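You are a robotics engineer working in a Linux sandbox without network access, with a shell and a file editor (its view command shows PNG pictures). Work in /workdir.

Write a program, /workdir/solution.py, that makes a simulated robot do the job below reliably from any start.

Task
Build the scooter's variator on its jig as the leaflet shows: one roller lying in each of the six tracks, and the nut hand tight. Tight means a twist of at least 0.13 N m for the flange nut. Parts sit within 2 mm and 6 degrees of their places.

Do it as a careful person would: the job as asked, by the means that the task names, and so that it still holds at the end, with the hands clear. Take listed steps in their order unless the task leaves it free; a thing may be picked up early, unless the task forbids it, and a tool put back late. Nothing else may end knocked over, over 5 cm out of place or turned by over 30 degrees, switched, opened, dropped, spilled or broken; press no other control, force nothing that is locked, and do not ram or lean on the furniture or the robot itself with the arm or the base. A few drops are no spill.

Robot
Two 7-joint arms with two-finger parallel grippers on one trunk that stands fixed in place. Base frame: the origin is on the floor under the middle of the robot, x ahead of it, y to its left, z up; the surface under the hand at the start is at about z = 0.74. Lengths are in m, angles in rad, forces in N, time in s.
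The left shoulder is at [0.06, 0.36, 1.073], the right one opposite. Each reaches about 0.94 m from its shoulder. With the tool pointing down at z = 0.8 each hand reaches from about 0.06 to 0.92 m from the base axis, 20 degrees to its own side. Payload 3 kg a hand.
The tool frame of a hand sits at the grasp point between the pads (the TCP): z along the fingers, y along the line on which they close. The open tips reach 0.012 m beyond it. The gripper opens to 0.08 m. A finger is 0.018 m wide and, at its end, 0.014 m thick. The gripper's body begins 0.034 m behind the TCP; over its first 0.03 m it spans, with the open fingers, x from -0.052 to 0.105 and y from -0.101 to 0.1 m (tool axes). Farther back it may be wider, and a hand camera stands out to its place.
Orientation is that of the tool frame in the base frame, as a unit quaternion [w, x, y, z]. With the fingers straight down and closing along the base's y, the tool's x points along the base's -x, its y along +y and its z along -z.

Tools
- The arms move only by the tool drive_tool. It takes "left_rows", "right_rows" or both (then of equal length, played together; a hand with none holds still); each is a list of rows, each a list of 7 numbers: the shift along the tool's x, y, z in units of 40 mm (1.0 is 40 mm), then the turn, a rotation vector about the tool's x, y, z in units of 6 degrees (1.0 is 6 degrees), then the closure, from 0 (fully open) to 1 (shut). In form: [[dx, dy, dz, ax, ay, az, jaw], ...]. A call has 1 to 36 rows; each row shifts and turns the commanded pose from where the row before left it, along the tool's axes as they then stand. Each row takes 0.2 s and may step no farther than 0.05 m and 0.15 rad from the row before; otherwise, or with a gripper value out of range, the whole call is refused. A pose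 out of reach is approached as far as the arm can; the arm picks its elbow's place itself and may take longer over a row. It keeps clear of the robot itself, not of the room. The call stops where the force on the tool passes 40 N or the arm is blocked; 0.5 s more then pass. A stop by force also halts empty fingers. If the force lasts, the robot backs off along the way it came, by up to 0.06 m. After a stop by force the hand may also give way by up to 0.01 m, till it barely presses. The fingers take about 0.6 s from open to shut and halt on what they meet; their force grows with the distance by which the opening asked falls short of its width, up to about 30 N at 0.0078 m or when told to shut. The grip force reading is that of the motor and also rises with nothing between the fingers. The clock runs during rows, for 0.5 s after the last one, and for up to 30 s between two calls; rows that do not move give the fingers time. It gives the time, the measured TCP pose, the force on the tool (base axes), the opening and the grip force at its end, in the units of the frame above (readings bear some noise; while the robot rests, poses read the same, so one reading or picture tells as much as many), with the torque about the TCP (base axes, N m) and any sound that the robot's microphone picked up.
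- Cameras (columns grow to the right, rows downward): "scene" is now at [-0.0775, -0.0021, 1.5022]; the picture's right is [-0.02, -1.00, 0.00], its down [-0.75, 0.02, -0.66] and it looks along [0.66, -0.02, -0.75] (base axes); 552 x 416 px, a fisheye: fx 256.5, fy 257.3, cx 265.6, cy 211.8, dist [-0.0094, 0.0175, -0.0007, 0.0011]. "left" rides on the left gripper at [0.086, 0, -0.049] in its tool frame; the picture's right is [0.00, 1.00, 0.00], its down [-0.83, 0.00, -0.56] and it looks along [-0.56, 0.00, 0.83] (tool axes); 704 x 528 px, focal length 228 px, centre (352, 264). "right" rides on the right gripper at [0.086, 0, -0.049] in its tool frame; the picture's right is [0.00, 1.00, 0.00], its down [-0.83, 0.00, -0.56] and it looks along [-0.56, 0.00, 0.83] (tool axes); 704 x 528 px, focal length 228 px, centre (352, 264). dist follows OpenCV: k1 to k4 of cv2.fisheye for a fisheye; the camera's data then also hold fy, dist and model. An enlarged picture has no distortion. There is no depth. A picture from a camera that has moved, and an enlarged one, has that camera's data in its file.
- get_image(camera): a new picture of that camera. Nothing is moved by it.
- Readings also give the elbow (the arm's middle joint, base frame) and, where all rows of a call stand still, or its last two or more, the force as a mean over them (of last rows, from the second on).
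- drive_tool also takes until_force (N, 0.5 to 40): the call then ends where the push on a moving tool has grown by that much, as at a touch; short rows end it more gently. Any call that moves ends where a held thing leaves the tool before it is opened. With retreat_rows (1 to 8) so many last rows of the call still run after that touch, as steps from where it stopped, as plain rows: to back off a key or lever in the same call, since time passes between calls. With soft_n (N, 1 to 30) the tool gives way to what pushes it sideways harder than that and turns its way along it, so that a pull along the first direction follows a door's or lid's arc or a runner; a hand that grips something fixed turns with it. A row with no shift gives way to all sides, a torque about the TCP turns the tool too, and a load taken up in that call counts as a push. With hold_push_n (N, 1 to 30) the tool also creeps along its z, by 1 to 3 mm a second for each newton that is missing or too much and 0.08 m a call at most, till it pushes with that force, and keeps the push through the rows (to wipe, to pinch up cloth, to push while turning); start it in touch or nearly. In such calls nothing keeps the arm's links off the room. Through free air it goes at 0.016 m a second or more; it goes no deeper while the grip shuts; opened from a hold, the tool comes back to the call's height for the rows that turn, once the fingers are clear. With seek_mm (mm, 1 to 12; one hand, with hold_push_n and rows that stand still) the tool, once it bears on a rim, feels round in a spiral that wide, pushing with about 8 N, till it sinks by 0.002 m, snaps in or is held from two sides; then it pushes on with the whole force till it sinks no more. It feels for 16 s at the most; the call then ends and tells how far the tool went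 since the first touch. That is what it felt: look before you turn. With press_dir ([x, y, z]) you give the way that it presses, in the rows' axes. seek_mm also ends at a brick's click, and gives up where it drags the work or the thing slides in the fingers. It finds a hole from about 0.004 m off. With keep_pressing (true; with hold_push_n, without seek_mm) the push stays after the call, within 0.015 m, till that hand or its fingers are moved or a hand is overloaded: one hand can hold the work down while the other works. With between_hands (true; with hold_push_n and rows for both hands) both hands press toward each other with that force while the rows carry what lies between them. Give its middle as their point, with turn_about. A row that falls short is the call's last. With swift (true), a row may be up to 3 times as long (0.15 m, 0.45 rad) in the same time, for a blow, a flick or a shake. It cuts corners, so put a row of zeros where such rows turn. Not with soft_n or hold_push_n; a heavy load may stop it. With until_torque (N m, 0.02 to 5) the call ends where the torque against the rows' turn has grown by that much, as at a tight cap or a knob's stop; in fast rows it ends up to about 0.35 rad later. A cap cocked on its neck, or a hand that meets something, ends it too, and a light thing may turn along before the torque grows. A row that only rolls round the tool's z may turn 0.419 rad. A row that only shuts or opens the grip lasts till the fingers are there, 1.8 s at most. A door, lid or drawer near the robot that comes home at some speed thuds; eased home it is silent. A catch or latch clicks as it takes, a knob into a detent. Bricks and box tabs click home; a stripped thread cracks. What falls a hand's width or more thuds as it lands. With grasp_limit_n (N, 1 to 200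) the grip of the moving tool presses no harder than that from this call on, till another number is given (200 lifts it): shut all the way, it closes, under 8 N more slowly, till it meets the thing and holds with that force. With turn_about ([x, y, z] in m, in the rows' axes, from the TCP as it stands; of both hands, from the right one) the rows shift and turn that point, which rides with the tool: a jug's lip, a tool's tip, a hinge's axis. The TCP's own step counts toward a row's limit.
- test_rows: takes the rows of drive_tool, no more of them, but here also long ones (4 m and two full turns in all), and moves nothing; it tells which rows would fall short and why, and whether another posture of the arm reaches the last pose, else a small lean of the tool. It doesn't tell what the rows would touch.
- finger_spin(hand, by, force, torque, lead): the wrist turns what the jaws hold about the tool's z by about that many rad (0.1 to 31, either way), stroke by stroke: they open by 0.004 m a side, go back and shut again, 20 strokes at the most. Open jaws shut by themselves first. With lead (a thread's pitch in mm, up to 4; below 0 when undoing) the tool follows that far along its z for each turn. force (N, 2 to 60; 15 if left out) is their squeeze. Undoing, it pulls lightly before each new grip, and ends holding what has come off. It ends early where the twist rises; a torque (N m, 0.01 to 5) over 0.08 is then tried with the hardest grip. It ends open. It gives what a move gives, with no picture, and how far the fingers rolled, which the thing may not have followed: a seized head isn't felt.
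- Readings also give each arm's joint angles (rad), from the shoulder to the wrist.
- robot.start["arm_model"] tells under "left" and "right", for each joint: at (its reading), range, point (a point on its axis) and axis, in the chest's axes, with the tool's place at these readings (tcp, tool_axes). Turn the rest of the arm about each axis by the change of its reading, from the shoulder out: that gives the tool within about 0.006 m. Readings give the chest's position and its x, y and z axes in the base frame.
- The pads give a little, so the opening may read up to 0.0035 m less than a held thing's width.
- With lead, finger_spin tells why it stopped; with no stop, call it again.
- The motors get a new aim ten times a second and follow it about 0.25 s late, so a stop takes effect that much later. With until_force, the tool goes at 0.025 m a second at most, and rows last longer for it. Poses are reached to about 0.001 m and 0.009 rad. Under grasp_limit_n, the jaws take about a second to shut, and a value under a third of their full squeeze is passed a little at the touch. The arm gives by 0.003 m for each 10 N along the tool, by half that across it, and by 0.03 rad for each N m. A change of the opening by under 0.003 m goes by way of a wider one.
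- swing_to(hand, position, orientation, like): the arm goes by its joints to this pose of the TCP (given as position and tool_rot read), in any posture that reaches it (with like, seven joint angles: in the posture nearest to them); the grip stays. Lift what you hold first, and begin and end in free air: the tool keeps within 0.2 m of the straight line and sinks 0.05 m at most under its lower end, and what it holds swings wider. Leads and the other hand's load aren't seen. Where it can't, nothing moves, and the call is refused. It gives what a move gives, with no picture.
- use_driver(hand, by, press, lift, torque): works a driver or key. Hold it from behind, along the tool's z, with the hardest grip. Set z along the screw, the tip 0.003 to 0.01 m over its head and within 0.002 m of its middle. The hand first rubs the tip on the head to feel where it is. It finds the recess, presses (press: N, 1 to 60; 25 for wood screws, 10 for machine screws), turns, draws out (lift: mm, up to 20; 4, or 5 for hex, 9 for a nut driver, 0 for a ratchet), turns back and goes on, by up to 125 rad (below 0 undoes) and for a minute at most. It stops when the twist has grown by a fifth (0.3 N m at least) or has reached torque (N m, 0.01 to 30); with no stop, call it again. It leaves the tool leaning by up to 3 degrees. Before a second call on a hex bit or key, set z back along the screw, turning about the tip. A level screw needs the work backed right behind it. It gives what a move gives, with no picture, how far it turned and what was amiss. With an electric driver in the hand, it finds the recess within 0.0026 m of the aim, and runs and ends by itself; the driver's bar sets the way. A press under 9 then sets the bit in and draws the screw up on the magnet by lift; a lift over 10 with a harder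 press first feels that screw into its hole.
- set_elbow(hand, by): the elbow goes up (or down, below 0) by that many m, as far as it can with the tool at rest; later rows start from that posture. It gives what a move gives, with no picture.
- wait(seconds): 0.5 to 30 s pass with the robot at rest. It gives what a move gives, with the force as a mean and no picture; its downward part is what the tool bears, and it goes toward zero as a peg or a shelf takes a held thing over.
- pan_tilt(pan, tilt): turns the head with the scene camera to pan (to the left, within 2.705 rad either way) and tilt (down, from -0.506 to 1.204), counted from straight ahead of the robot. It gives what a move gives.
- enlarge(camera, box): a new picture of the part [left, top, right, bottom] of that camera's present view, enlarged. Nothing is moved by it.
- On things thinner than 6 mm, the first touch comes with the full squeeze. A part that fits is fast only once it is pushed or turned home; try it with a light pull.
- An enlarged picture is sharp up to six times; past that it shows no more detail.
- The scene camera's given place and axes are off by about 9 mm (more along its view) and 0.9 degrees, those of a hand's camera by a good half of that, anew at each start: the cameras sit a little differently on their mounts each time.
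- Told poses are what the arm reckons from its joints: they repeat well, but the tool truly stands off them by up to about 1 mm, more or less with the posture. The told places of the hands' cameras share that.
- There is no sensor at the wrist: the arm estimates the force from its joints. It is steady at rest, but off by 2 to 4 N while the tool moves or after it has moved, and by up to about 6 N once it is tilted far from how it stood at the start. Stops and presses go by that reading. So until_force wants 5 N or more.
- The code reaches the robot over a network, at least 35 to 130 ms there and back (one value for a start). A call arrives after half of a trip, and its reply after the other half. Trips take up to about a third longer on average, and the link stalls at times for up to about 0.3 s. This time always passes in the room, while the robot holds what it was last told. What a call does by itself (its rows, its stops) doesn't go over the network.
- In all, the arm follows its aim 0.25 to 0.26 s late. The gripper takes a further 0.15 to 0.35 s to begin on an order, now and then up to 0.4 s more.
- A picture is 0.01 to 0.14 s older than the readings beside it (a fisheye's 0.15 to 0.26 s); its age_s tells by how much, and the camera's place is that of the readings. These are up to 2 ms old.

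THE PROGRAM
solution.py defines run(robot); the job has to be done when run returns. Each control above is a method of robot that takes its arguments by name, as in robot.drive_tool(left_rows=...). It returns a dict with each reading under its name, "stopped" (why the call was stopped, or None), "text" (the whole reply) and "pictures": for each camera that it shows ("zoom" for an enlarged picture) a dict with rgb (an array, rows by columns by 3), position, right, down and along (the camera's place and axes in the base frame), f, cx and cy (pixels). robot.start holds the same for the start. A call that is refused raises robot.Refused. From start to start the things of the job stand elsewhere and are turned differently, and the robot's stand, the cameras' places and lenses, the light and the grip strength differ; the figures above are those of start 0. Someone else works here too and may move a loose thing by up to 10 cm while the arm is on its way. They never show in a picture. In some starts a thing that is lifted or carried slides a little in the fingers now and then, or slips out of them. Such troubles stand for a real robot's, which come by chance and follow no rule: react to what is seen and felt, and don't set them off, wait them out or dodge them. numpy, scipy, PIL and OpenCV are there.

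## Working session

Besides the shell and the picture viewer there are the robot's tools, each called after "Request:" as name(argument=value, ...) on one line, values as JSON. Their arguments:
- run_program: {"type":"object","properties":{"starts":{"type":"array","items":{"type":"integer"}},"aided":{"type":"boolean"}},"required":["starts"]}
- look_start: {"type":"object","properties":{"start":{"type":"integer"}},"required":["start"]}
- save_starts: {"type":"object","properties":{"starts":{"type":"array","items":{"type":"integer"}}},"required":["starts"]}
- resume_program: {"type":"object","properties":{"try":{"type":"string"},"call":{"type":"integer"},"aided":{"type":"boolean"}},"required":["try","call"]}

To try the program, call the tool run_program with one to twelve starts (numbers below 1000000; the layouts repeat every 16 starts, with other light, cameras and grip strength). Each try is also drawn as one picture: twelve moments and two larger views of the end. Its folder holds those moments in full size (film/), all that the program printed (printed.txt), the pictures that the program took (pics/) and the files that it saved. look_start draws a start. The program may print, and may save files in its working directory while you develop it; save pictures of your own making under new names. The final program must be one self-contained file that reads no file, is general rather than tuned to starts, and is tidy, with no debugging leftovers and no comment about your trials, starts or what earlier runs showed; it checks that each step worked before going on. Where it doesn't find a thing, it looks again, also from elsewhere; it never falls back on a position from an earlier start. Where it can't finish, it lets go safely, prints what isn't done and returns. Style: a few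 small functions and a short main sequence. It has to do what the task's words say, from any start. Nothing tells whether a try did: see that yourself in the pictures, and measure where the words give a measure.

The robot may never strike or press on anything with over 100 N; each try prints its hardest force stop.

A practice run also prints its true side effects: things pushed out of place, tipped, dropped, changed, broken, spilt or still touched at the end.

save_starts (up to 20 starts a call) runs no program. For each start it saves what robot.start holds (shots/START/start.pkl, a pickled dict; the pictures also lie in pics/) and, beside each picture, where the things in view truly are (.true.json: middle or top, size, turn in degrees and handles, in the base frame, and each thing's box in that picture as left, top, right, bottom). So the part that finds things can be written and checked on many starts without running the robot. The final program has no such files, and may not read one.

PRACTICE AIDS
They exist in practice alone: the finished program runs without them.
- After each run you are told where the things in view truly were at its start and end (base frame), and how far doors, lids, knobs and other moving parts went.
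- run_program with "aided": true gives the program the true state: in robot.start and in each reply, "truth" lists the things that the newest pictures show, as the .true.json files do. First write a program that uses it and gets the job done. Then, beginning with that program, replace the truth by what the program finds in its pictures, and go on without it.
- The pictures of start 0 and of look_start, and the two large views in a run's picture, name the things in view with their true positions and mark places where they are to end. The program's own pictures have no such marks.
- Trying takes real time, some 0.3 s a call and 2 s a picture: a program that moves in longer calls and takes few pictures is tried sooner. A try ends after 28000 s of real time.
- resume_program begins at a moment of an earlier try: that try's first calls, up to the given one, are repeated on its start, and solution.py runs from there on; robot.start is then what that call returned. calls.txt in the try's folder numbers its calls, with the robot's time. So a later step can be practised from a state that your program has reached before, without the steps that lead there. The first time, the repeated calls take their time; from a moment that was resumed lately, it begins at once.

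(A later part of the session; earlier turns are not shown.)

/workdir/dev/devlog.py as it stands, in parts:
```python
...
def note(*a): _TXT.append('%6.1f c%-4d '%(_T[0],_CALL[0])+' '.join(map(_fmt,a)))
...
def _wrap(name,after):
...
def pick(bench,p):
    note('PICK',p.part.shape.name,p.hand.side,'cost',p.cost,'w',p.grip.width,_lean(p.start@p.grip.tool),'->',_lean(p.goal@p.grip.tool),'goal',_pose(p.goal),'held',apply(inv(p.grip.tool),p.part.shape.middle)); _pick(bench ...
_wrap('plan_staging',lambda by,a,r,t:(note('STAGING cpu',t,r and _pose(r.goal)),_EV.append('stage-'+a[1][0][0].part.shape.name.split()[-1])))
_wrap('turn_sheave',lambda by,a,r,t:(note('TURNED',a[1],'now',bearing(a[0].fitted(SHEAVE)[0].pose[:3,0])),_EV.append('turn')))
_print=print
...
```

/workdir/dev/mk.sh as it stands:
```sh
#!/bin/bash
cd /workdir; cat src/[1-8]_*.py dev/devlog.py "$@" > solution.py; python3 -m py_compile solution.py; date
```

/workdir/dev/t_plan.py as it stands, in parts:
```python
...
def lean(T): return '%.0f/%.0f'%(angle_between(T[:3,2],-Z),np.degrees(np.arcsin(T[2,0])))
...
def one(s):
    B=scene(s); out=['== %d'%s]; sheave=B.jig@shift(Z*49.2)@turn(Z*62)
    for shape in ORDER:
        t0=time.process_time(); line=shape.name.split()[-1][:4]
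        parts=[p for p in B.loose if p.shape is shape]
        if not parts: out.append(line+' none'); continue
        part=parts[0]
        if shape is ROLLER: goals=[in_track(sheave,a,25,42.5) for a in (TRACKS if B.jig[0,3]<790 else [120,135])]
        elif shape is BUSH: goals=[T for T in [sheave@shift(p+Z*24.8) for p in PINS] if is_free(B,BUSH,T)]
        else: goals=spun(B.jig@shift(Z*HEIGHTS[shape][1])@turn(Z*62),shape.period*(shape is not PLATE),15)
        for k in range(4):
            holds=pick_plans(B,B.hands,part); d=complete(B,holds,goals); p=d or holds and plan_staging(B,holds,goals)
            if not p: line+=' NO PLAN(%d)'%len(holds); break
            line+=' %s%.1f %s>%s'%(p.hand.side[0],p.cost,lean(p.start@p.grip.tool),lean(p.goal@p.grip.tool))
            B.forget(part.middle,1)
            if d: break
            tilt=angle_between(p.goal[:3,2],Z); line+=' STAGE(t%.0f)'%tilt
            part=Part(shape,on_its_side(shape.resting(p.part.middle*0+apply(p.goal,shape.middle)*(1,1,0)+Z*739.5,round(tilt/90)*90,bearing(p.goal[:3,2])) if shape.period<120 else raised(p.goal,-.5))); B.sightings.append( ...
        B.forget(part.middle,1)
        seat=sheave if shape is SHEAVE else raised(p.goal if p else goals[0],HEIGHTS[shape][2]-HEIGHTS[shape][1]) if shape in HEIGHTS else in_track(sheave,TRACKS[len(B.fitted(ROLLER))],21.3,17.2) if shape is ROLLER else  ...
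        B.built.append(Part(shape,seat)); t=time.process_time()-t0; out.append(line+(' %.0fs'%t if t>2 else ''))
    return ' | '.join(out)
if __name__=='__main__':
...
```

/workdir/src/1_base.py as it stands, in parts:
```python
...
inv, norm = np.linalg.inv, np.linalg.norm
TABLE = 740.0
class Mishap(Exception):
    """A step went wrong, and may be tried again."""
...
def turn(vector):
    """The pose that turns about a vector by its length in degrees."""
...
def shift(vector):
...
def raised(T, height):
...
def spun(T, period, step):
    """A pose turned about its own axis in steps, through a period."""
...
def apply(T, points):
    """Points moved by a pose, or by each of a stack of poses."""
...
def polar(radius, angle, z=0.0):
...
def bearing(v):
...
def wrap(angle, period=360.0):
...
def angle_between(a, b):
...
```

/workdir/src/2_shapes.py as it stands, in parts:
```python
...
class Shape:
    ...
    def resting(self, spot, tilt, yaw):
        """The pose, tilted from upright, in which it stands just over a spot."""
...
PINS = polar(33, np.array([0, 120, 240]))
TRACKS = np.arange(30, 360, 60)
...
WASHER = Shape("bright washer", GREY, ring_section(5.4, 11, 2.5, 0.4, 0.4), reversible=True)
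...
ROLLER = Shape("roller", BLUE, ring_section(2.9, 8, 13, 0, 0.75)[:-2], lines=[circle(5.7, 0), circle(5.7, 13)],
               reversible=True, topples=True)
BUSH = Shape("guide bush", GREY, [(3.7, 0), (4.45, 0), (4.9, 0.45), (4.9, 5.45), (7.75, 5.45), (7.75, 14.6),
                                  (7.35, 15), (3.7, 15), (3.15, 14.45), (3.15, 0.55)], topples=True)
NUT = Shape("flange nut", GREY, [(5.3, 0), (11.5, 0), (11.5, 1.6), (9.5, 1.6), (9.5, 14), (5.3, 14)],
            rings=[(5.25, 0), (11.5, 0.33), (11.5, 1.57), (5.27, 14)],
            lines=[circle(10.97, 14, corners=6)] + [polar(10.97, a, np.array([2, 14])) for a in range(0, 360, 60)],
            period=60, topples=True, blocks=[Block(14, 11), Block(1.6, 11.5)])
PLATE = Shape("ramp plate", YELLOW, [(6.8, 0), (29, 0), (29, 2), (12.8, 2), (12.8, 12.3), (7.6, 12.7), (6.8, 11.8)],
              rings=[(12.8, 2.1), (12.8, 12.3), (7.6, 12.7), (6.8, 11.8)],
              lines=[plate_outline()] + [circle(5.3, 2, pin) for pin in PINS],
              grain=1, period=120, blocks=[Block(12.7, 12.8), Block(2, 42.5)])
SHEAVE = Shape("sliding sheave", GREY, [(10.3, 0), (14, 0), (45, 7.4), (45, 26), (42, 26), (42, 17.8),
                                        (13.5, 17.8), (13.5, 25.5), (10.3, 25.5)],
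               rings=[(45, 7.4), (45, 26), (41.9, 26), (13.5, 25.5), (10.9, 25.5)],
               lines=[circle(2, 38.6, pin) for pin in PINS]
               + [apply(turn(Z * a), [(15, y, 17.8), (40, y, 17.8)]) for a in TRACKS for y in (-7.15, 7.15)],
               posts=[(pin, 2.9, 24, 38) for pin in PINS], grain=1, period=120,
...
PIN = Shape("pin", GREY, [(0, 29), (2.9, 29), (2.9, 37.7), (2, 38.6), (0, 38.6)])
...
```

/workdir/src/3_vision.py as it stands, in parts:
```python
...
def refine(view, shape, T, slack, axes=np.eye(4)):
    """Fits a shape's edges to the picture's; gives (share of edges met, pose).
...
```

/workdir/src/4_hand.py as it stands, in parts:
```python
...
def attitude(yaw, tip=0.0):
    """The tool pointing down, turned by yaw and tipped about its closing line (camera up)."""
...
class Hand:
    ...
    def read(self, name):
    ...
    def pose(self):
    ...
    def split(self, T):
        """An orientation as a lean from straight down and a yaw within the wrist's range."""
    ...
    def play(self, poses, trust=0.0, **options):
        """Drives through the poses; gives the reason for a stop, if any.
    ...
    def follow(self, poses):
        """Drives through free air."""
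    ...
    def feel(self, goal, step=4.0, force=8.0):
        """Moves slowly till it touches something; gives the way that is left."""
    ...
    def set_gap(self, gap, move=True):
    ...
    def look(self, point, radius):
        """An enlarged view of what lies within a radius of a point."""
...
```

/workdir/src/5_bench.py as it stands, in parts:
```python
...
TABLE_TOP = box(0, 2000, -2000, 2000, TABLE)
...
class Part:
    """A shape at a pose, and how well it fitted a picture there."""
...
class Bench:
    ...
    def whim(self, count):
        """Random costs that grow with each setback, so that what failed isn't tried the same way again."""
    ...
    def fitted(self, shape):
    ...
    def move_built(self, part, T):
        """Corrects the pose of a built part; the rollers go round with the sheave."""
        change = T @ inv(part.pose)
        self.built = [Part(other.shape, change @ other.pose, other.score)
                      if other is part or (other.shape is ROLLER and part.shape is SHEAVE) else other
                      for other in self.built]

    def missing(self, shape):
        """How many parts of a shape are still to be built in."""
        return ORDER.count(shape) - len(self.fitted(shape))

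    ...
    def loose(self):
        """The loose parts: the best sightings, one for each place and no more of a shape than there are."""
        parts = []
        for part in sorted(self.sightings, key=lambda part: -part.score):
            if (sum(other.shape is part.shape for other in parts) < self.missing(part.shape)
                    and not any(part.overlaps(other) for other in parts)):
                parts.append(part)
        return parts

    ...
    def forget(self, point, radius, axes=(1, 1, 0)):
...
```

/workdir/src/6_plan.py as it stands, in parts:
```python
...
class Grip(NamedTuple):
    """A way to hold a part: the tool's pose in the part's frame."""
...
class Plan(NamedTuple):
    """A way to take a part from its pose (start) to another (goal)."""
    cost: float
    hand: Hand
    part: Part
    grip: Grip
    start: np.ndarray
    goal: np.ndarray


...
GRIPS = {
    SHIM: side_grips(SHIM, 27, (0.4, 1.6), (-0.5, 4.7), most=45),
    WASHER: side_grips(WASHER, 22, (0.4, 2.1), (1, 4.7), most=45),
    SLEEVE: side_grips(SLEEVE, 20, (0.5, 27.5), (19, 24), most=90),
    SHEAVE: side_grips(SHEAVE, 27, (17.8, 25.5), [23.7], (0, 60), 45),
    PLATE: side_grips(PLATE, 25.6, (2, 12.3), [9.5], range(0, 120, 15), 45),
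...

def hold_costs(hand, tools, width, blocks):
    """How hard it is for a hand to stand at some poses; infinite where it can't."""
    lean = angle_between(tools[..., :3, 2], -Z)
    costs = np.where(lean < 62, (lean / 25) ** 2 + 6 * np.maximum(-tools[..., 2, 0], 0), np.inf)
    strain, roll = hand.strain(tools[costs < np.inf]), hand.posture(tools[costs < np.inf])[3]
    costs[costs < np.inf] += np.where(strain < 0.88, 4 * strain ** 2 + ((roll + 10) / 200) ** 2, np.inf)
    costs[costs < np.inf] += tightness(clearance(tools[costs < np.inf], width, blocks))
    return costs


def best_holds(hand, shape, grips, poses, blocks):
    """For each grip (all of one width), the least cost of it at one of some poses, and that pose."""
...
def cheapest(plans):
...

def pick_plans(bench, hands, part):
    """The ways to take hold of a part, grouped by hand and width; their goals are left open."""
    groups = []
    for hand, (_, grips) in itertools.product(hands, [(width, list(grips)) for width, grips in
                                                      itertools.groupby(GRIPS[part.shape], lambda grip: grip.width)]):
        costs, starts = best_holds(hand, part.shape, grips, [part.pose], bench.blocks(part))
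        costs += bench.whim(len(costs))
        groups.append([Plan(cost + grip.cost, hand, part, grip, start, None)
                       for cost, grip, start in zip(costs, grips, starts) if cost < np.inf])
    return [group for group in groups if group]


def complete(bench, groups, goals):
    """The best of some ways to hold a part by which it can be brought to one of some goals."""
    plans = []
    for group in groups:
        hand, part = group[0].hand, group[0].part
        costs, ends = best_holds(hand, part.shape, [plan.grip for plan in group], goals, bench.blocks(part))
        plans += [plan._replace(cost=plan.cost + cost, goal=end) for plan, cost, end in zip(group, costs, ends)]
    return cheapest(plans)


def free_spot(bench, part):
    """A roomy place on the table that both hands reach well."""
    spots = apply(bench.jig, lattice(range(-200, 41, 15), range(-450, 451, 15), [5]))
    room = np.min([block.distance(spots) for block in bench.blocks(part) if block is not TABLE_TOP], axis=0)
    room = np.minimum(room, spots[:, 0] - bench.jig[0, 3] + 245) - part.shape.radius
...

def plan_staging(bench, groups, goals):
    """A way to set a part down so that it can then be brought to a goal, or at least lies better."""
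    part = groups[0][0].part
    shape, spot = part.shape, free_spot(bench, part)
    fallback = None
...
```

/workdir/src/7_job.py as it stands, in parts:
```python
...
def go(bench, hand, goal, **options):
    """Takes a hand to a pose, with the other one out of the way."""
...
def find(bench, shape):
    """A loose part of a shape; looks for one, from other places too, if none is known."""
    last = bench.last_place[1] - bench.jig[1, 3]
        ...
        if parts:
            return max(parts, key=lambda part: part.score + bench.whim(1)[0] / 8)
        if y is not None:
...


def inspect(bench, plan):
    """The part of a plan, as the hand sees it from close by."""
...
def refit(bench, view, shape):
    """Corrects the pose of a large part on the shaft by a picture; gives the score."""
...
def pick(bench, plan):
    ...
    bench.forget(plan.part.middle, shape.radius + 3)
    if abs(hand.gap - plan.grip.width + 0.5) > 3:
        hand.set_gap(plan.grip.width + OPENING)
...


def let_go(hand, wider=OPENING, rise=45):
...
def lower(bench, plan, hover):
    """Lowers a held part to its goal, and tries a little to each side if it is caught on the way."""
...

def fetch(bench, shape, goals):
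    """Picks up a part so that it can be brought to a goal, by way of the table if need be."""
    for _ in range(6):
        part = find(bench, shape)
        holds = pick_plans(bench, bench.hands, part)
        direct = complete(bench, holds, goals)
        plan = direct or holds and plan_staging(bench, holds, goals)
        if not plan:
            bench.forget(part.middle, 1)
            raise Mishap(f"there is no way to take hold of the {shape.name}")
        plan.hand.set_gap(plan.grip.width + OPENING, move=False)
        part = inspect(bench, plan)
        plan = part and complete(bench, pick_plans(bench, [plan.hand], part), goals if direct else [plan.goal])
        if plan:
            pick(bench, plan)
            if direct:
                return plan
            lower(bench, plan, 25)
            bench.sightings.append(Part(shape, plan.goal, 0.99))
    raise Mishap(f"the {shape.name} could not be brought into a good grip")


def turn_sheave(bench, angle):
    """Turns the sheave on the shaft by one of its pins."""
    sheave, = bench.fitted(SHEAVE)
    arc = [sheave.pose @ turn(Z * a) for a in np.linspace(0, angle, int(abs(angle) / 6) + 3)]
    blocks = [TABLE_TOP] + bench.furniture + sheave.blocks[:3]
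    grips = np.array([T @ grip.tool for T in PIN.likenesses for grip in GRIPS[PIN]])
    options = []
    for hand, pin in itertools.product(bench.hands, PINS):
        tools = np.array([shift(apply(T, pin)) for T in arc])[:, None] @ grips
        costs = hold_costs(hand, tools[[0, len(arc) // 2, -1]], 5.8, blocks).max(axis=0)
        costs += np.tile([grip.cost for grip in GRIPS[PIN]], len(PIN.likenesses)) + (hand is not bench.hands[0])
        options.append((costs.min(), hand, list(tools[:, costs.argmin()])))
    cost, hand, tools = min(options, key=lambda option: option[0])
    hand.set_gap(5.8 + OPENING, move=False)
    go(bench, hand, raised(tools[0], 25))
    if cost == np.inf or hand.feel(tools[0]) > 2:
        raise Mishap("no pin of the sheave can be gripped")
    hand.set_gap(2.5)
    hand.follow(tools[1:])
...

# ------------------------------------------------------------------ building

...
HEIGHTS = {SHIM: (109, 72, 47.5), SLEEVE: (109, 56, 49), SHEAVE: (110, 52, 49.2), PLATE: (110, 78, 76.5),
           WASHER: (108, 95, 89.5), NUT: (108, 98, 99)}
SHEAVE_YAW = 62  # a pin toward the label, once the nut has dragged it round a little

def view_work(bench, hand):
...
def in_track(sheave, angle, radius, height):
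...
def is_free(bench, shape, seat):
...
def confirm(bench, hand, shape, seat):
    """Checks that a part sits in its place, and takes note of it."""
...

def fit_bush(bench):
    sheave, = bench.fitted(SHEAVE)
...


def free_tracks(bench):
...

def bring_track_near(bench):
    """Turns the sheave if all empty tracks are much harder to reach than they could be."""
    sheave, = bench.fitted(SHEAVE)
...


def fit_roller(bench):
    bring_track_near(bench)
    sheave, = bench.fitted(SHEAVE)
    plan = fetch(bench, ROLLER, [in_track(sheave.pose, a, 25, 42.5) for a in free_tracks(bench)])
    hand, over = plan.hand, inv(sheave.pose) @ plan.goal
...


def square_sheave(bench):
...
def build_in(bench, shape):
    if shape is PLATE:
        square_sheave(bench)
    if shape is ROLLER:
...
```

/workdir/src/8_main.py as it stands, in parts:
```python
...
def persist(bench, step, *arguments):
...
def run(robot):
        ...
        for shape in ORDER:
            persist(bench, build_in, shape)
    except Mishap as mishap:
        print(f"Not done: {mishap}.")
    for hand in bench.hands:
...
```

View /tmp/m.png

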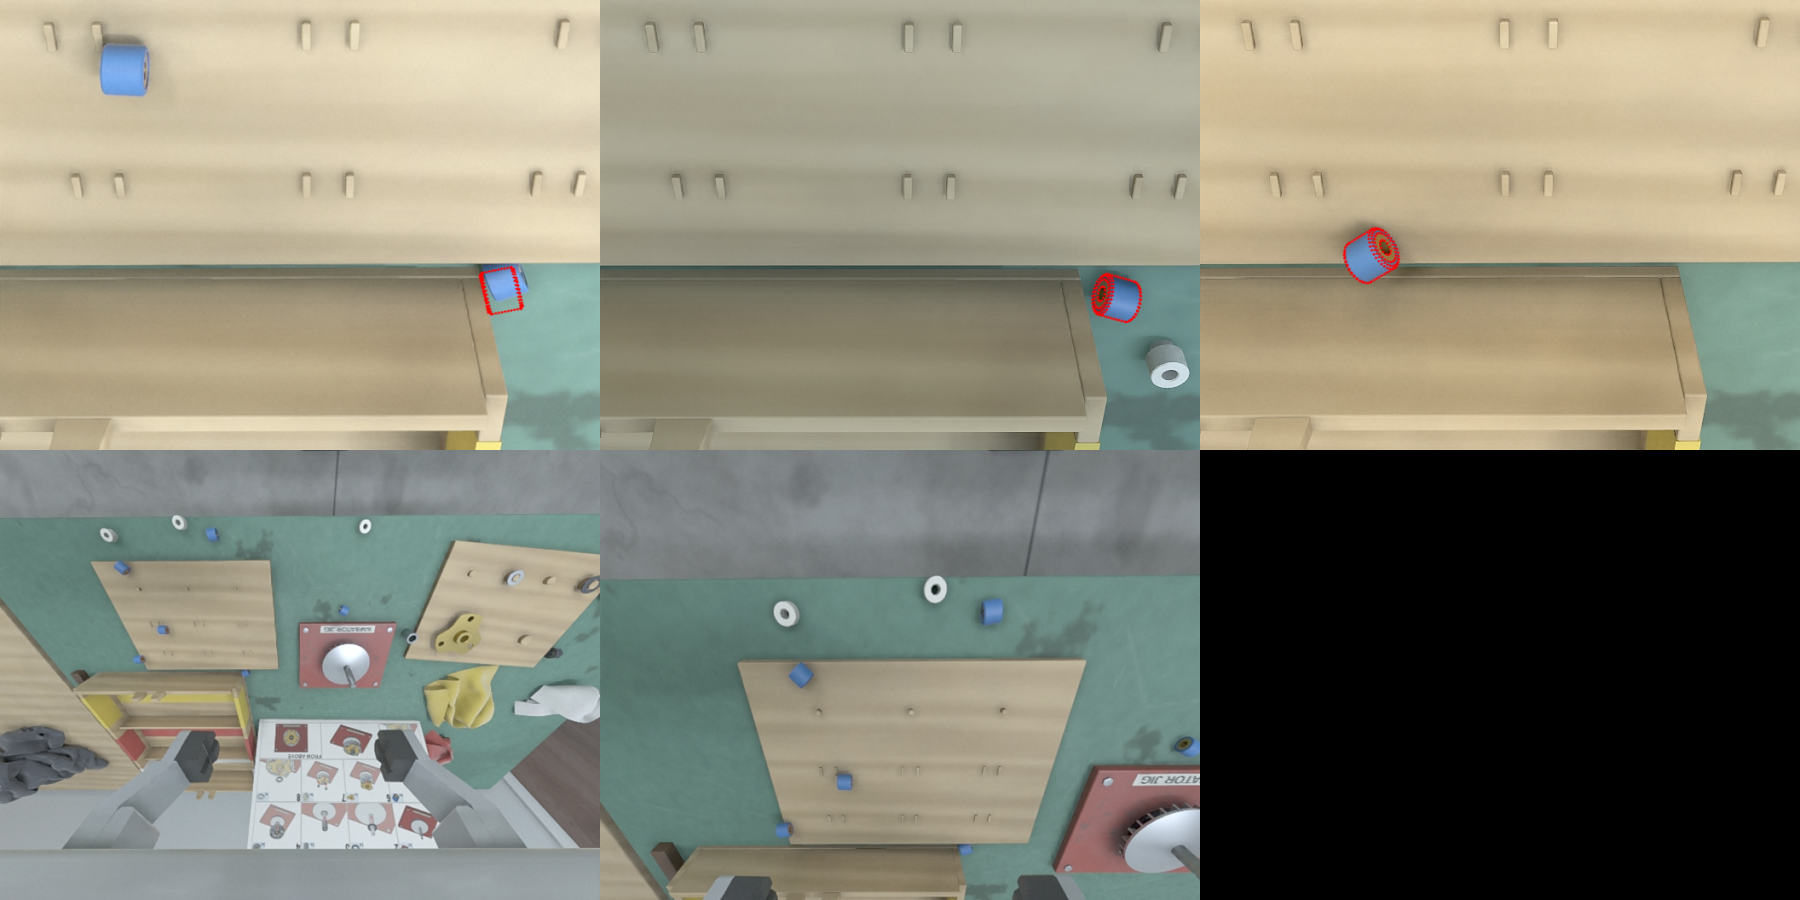

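```bash
cd /workdir; python3 - <<'E'
p='src/6_plan.py'; s=open(p).read()
s=s.replace('''    """A way to take a part from its pose (start) to another (goal)."""''','''    """A way to take a part from its pose (start) to another (goal), which may be a stop on the table."""''')
s=s.replace("    goal: np.ndarray\n","    goal: np.ndarray = None\n    stopover: bool = False\n")
a=s.index('def pick_plans('); b=s.index('def complete(')
s=s[:a]+'''def pick_plans(bench, hands, part):
    """The ways to take hold of a part, grouped by hand and width; their goals are left open."""
    groups = []
    for hand in hands:
        for _, grips in itertools.groupby(GRIPS[part.shape], lambda grip: grip.width):
            grips = list(grips)
            costs, starts = best_holds(hand, part.shape, grips, [part.pose], bench.blocks(part))
            costs += bench.whim(len(costs)) + 20 * max(0.5 - part.score, 0)
            groups.append([Plan(cost + grip.cost, hand, part, grip, start)
                           for cost, grip, start in zip(costs, grips, starts) if cost < np.inf])
    return [group for group in groups if group]


def pinch_plans(bench, hands, part):
    """The same for a rough pinch, heedless of how it lies, that gets a small part out of a corner."""
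    tools = shift(part.middle) @ np.array([pinch.tool for pinch in PINCHES])
    width, groups = 2 * part.shape.radius + 1, []
    for hand in hands if part.shape in (ROLLER, BUSH, NUT) else ():
        costs = hold_costs(hand, tools, width, bench.blocks(part))
        costs += [pinch.cost for pinch in PINCHES] + bench.whim(len(costs))
        groups.append([Plan(costs[k], hand, part, Grip(inv(part.pose) @ tools[k], width, 0), part.pose)
                       for k in np.argsort(costs)[:8] if costs[k] < np.inf])
    return [group for group in groups if group]


'''+s[b:]
s=s.replace('''

def hold_costs(''','''PINCHES = [Grip(attitude(yaw, tip) @ turn(X * roll) @ shift((-x, 0, -z)), 0, cost + abs(roll) / 10)
           for yaw in range(0, 360, 15) for tip in (0, 15, -15, 30, -30, 45) for roll in (0, 15, -15)
           for x, z, cost in ((0, 9, 6), (4.5, 9, 6.5), (-4.5, 9, 6.5), (0, 12, 7.5), (6.5, 11.5, 8), (-6.5, 11.5, 8),
                              (0, 14, 11), (7, 13.5, 12), (-7, 13.5, 12))]


def hold_costs(''',1)
a=s.index('def plan_staging(')
s=s[:a]+'''def plan_stopover(bench, groups, goals):
    """A way to set a part down so that it can then be brought to a goal, or at least lies better."""
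    part = groups[0][0].part
    shape, spot, plans = part.shape, free_spot(bench, part), []
    for tilt in [0] * (shape is not ROLLER) + [90] * (len(shape.rests) > 1):
        for yaw in range(0, 360, 30) if tilt else range(0, max(shape.period, 1), 15):
            rest = shape.resting(spot, tilt, yaw)
            askew = ([shape.resting(spot, tilt + more, yaw) for more in (-18, 18)] if tilt else
                     [shape.resting(spot, 15, a) for a in range(0, 360, 45)])
            for poses, risk in ([rest], 3), (askew[:99 * (len(shape.rests) > 1)], 5):
                plan = poses and complete(bench, groups, poses)
                if plan and not any(other.cost < plan.cost + risk + 2 for other in plans):
                    onward = complete(bench, pick_plans(bench, bench.hands, Part(shape, rest)), goals)
                    plans.append(plan._replace(cost=plan.cost + risk + (onward.cost if onward else 25), stopover=True))
        if plans and cheapest(plans).cost < 18:
            break
    return cheapest(plans)


def choose(bench, parts, goals):
    """The best way to bring one of some parts to one of some goals, or nearer to it."""
    holds = [pick_plans(bench, bench.hands, part) for part in parts]
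    plans = [complete(bench, groups, goals) for groups in holds]
    for part, groups in zip(parts, holds):
        if not any(plan and plan.cost < 10 for plan in plans):
            groups = groups + pinch_plans(bench, bench.hands, part)
            plans += [plan_stopover(bench, groups, goals)] if groups else []
    return cheapest(plans)


'''
open(p,'w').write(s)

p='src/7_job.py'; s=open(p).read()
s=s.replace('''    """A loose part of a shape; looks for one, from other places too, if none is known."""''','''    """The loose parts of a shape; looks for one, from other places too, if none is known."""''')
s=s.replace("            return max(parts, key=lambda part: part.score + bench.whim(1)[0] / 8)","            return parts")
s=s.replace("    if abs(hand.gap - plan.grip.width + 0.5) > 3:","    if not 0.65 * plan.grip.width < hand.gap < plan.grip.width + 4.5:")
a=s.index('def fetch('); b=s.index('# ------------------------------------------------------------------ building')
s=s[:a]+'''def fetch(bench, shape, goals):
    """Picks up a part so that it can be brought to a goal, by way of the table if need be."""
    for _ in range(7):
        parts = find(bench, shape)
        plan = choose(bench, parts, goals)
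        if not plan:
            bench.forget(parts[0].middle, 1)
            raise Mishap(f"there is no way to take hold of the {shape.name}")
        plan.hand.set_gap(plan.grip.width + OPENING, move=False)
        part = inspect(bench, plan)
        holds = pick_plans(bench, [plan.hand], part) if part else []
        if part and plan.stopover:
            plan = complete(bench, holds + pinch_plans(bench, [plan.hand], part), [plan.goal])
            if plan:
                pick(bench, plan)
                lower(bench, plan, 25)
                bench.sightings.append(bench.settled(shape, plan.goal))
        elif plan := complete(bench, holds, goals):
            pick(bench, plan)
            return plan
    raise Mishap(f"the {shape.name} could not be brought into a good grip")


def turn_sheave(bench, angle):
    """Turns the sheave on the shaft by one of its pins, or by the bush on it."""
    sheave, = bench.fitted(SHEAVE)
    arc = [sheave.pose @ turn(Z * a) for a in np.linspace(0, angle, int(abs(angle) / 6) + 3)]
    blocks = [TABLE_TOP] + bench.furniture + sheave.blocks[:3] + sum((p.blocks for p in bench.fitted(PLATE)), [])
    options = []
    for hand, pin in itertools.product(bench.hands, PINS):
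        shape, seat = (PIN, pin) if is_free(bench, BUSH, sheave.pose @ shift(pin)) else (BUSH, pin + Z * BUSH_SEAT)
        grips = [grip._replace(tool=T @ grip.tool) for grip in GRIPS[shape] for T in PIN.likenesses]
        tools = np.array([shift(apply(T, seat)) for T in arc])[:, None] @ np.array([grip.tool for grip in grips])
        costs = hold_costs(hand, tools[[0, len(arc) // 2, -1]], grips[0].width, blocks).max(axis=0)
        costs += [grip.cost + (hand is not bench.hands[0]) for grip in grips] + bench.whim(len(grips))
        options.append((costs.min(), hand, list(tools[:, costs.argmin()]), grips[0].width))
    cost, hand, tools, width = min(options, key=lambda option: option[0])
    if cost == np.inf:
        raise Mishap("no pin of the sheave is within reach")
    hand.set_gap(width + OPENING, move=False)
    go(bench, hand, raised(tools[0], 25))
    if hand.feel(tools[0]) > 2:
        raise Mishap("something is in the way of the fingers at the sheave")
    hand.set_gap(width - 3.5)
    hand.follow(tools[1:])
    let_go(hand)
    bench.move_built(sheave, arc[-1])
    refit(bench, view_work(bench, hand), SHEAVE)


'''+s[b:]
s=s.replace("SHEAVE_YAW = 62","BUSH_SEAT = 24.8  # over the sheave's foot\nSHEAVE_YAW = 62")
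a=s.index('def fit_bush('); b=s.index('def fit_roller(')
s=s[:a]+'''def over_seat(bench, shape, angle):
    """Where a roller or bush is let go, at some angle round the sheave."""
    sheave = bench.fitted(SHEAVE)[0].pose
    return in_track(sheave, angle, 25, 42.5) if shape is ROLLER else sheave @ shift(polar(33, angle, BUSH_SEAT))


def free_seats(bench, shape):
    return [a for a in (TRACKS if shape is ROLLER else (0, 120, 240)) if is_free(bench, shape, over_seat(bench, shape, a))]


def bring_seat_near(bench, shape):
    """Turns the sheave while all its free seats are much harder to reach than they could be."""
    angles = np.arange(0, 360, 15)
    blocks = [TABLE_TOP] + bench.furniture + sum((part.blocks for part in bench.fitted(PLATE)), [])
    grips = GRIPS[ROLLER][-1:] if shape is ROLLER else [grip for grip in GRIPS[BUSH] if grip.cost < 0.4]
    for _ in range(3):
        costs = np.array([best_holds(bench.hands[0], shape, grips, [over_seat(bench, shape, a)], blocks)[0].min()
                          for a in angles])
        free = np.array(free_seats(bench, shape))
        if not costs[free // 15].min() > costs.min() + (2.5 if shape is ROLLER else 5):
            return
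        turns = wrap(angles[costs < costs.min() + 1.2, None] - free).ravel()
        turn_sheave(bench, np.clip(min(turns, key=abs), -60, 60))


def fit_bush(bench):
    bring_seat_near(bench, BUSH)
    plan = fetch(bench, BUSH, [over_seat(bench, BUSH, a) for a in free_seats(bench, BUSH)])
    lower(bench, plan, 17.5)
    confirm(bench, plan.hand, BUSH, plan.goal)


'''+s[b:]
s=s.replace("    bring_track_near(bench)\n","    bring_seat_near(bench, ROLLER)\n").replace("[in_track(sheave.pose, a, 25, 42.5) for a in free_tracks(bench)]","[over_seat(bench, ROLLER, a) for a in free_seats(bench, ROLLER)]")
s=s.replace("    if shape is PLATE:\n        square_sheave(bench)","    if shape is WASHER:\n        square_sheave(bench)")
s+='''def see_nut(bench, hand):
    """The nut's pose on the shaft, from a picture."""
    nut, = bench.fitted(NUT)
    view = hand.look(nut.middle, 26)
    guesses = [shift(apply(bench.jig, Z * (nut.pose[2, 3] - TABLE + z))) @ turn(Z * (bearing(nut.pose[:3, 0]) + a))
               for z in (0, -2.5, 2.5) for a in (0, 20, 40)]
    score, T = max((refine(view, NUT, T, (0.3, 0.3, 2, 1, 1, 10)) for T in guesses), key=lambda fit: fit[0])
    note("nut", score, T[:3, 3] - bench.jig[:3, 3], bearing(T[:3, 0]))
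    if score > 0.35:
        bench.move_built(nut, shift(apply(bench.jig, Z * (T[2, 3] - TABLE))) @ turn(Z * bearing(T[:3, 0])))
    return bench.fitted(NUT)[0]


def plan_strokes(bench):
    """The hand, the grip, and the range of the nut's yaw (from, to) through which they can best turn it."""
    yaws, nut = np.arange(0, 720, 10), bench.fitted(NUT)[0]
    grips = [grip for grip in GRIPS[NUT] if grip.width == 19 and grip.cost < 2]
    poses = np.array([shift(apply(bench.jig, Z * NUT_SEAT)) @ turn(Z * a) for a in yaws])
    options = []
    for hand in bench.hands:
        costs = hold_costs(hand, poses[:, None] @ np.array([grip.tool for grip in grips]), 21, bench.blocks(nut))
        for span, first in itertools.product((7, 13, 19), range(36)):
            worst = costs[first:first + span + 1].max(axis=0) + [grip.cost for grip in grips]
            options.append((worst.min() + 30 / span, hand, grips[worst.argmin()], yaws[first + span], yaws[first]))
    cost, *strokes_ = min(options, key=lambda option: option[0])
    if cost == np.inf:
        raise Mishap("the nut is out of reach")
    return strokes_


def tighten(bench):
    """Turns the nut down, stroke by stroke, till it resists enough to force the jaws apart."""
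    hand, grip, most, least = plan_strokes(bench)
    note("strokes", hand.side, most, least, grip.tool[2, 0])

    def tools(height, start, end, step, pitch=0.0):
        return [shift(apply(bench.jig, Z * (height + pitch * (a - start) / 360))) @ turn(Z * a) @ grip.tool
                for a in np.linspace(start, end, int(abs(end - start) / step) + 2)]

    nut, = bench.fitted(NUT)
    yaw = most - (most - bearing(nut.pose[:3, 0])) % 60
    hand.set_gap(28, move=False)
    go(bench, hand, raised(tools(nut.pose[2, 3] - TABLE, yaw, yaw, 1)[0], 20))
    for stroke in range(70):
        if stroke % 3 == 0:
            nut = see_nut(bench, hand)
        height, last = nut.pose[2, 3] - TABLE, yaw
        yaw = most - (most - bearing(nut.pose[:3, 0])) % 60
        hand.set_gap(28, move=False)
        if stroke:
            hand.play([hand.aim] + tools(height, last, yaw, 24), 0.6, swift=True)
        else:
            hand.feel(tools(height, yaw, yaw, 1)[0])
        hand.set_gap(0)
        gap = hand.gap
        while yaw > least:
            end = max(least, yaw - (25 if height < NUT_SEAT + 1.5 else 360))
            hand.play(tools(height - 0.7 * (height > 98), yaw, end, 14, 1.5), until_torque=0.45, swift=True)
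            reached = end + wrap(bearing((hand.pose @ inv(grip.tool))[:3, 0]) - end)
            height, yaw = height - 1.5 * (yaw - reached) / 360, reached if hand.reading["stopped"] else end
            if hand.gap > gap + 0.6 and height < NUT_SEAT + 1.5:
                return let_go(hand)
            if hand.reading["stopped"]:
                break
        bench.move_built(nut, shift(apply(bench.jig, Z * height)) @ turn(Z * yaw))
        nut, = bench.fitted(NUT)
    raise Mishap("the nut does not get tight")


'''
s=s.replace("BUSH_SEAT = 24.8  # over the sheave's foot\n","BUSH_SEAT, NUT_SEAT = 24.8, 92  # over the sheave's foot, and over the table\n")
open(p,'w').write(s)

p='src/5_bench.py'; s=open(p).read()
s=s.replace("if other is part or (other.shape is ROLLER and part.shape is SHEAVE) else other","if other is part or (other.shape in (ROLLER, PLATE, BUSH) and part.shape is SHEAVE) else other")
s=s.replace("the rollers go round with the sheave","what lies on the sheave goes round with it")
s=s.replace('''    def missing(''','''    @staticmethod
    def settled(shape, T):
        """A part that was let go just over the table, as it will come to rest."""
        spot = apply(T, shape.middle) * (1, 1, 0) + Z * (TABLE - 0.5)
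        upright = abs(T[2, 2]) > 0.5
        return Part(shape, shape.resting(spot, 0 if upright else 90, bearing(T[:3, 0 if upright else 2])), 0.99)

    def missing(''')
open(p,'w').write(s)
p='src/8_main.py'; s=open(p).read()
s=s.replace("            persist(bench, build_in, shape)\n","            persist(bench, build_in, shape)\n        persist(bench, tighten)\n")
open(p,'w').write(s)
p='dev/devlog.py'; s=open(p).read()
a=s.index("_wrap('plan_staging'"); b=s.index("_wrap('turn_sheave'")
s=s[:a]+"_wrap('choose',lambda by,a,r,t:(note('CHOOSE cpu',t,r and (r.hand.side,round(r.cost,1),r.part.middle,r.stopover)),r and r.stopover and _EV.append('stage-'+r.part.shape.name.split()[-1])))\n"+s[b:]
open(p,'w').write(s)
p='dev/t_plan.py'; s=open(p).read()
a=s.index("        parts=[p for p"); b=s.index("        seat=sheave")
s=s[:a]+'''        if not [p for p in B.loose if p.shape is shape]: out.append(line+' none'); continue
        if shape is ROLLER: goals=[in_track(sheave,a,25,42.5) for a in (TRACKS if B.jig[0,3]<790 else [120,135])]
        elif shape is BUSH: goals=[sheave@shift(polar(33,a,24.8)) for a in (105,120,135)] if B.jig[0,3]>790 else [T for T in [sheave@shift(p+Z*24.8) for p in PINS] if is_free(B,BUSH,T)]
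        else: goals=spun(B.jig@shift(Z*HEIGHTS[shape][1])@turn(Z*62),shape.period*(shape is not PLATE),15)
        for k in range(4):
            parts=[p for p in B.loose if p.shape is shape]
            p=choose(B,parts,goals)
            if not p: line+=' NO PLAN'; B.forget(parts[0].middle,1); break
            line+=' %s%.0f %s>%s'%(p.hand.side[0],p.cost,lean(p.start@p.grip.tool),lean(p.goal@p.grip.tool))+' PINCH'*(p.grip.cost==0 and p.grip.width==2*shape.radius+1)
            B.forget(p.part.middle,1)
            if not p.stopover: break
            line+=' STAGE(t%.0f)'%angle_between(p.goal[:3,2],Z); B.sightings.append(B.settled(shape,p.goal))
'''+s[b:]
s=s.replace("B.built.append(Part(shape,seat)); t=time.process_time()-t0; out.append(line+(' %.0fs'%t if t>2 else ''))","B.built.append(Part(shape,seat@shift(Z*500*(shape is BUSH and B.jig[0,3]>790)))); t=time.process_time()-t0; out+=[line+(' %.0fs'%t if t>4 else '')]*(not p or p.cost>8 or k>0)")
s=s.replace("    return ' | '.join(out)","    B.built=[p for p in B.built if p.shape is not BUSH]+[Part(BUSH,sheave@shift(p+Z*24.8)) for p in PINS]; h,g,m,l=plan_strokes(B); out.append('strokes %s %d..%d tip %.0f'%(h.side,m,l,np.degrees(np.arcsin(g.tool[2,0]))))\n    return ' | '.join(out)")
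open(p,'w').write(s)
E
export OMP_NUM_THREADS=1; time timeout 550 python3 dev/t_plan.py
```

```text
import 0.6177160739898682 {'dark shim': 110, 'bright washer': 110, 'steel sleeve': 170, 'sliding sheave': 52, 'ramp plate': 328, 'guide bush': 661, 'flange nut': 478, 'pin': 55, 'roller': 179}multiprocessing.pool.RemoteTraceback: 
"""
Traceback (most recent call last):
  File "/workdir/dev/t_plan.py", line 35, in one
    line+=' %s%.0f %s>%s'%(p.hand.side[0],p.cost,lean(p.start@p.grip.tool),lean(p.goal@p.grip.tool))+' PINCH'*(p.grip.cost==0 and p.grip.width==2*shape.radius+1)
                                                                                                     ~~~~~~~~^^~~~~~~~~~~~~~~~~~~~~~~~~~~~~~~~~~~~~~~~~~~~~~~~~~~
TypeError: can't multiply sequence by non-int of type 'numpy.bool'
"""

The above exception was the direct cause of the following exception:

Traceback (most recent call last):
  File "/workdir/dev/t_plan.py", line 44, in <module>
    for o in Pool(2).imap(one,[int(a) for a in sys.argv[1:]] or range(16)): print(o,flush=True)
             ~~~~~~~~~~~~^^^^^^^^^^^^^^^^^^^^^^^^^^^^^^^^^^^^^^^^^^^^^^^^^
TypeError: can't multiply sequence by non-int of type 'numpy.bool'

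real	0m0.814s
user	0m0.785s
sys	0m0.109s
```

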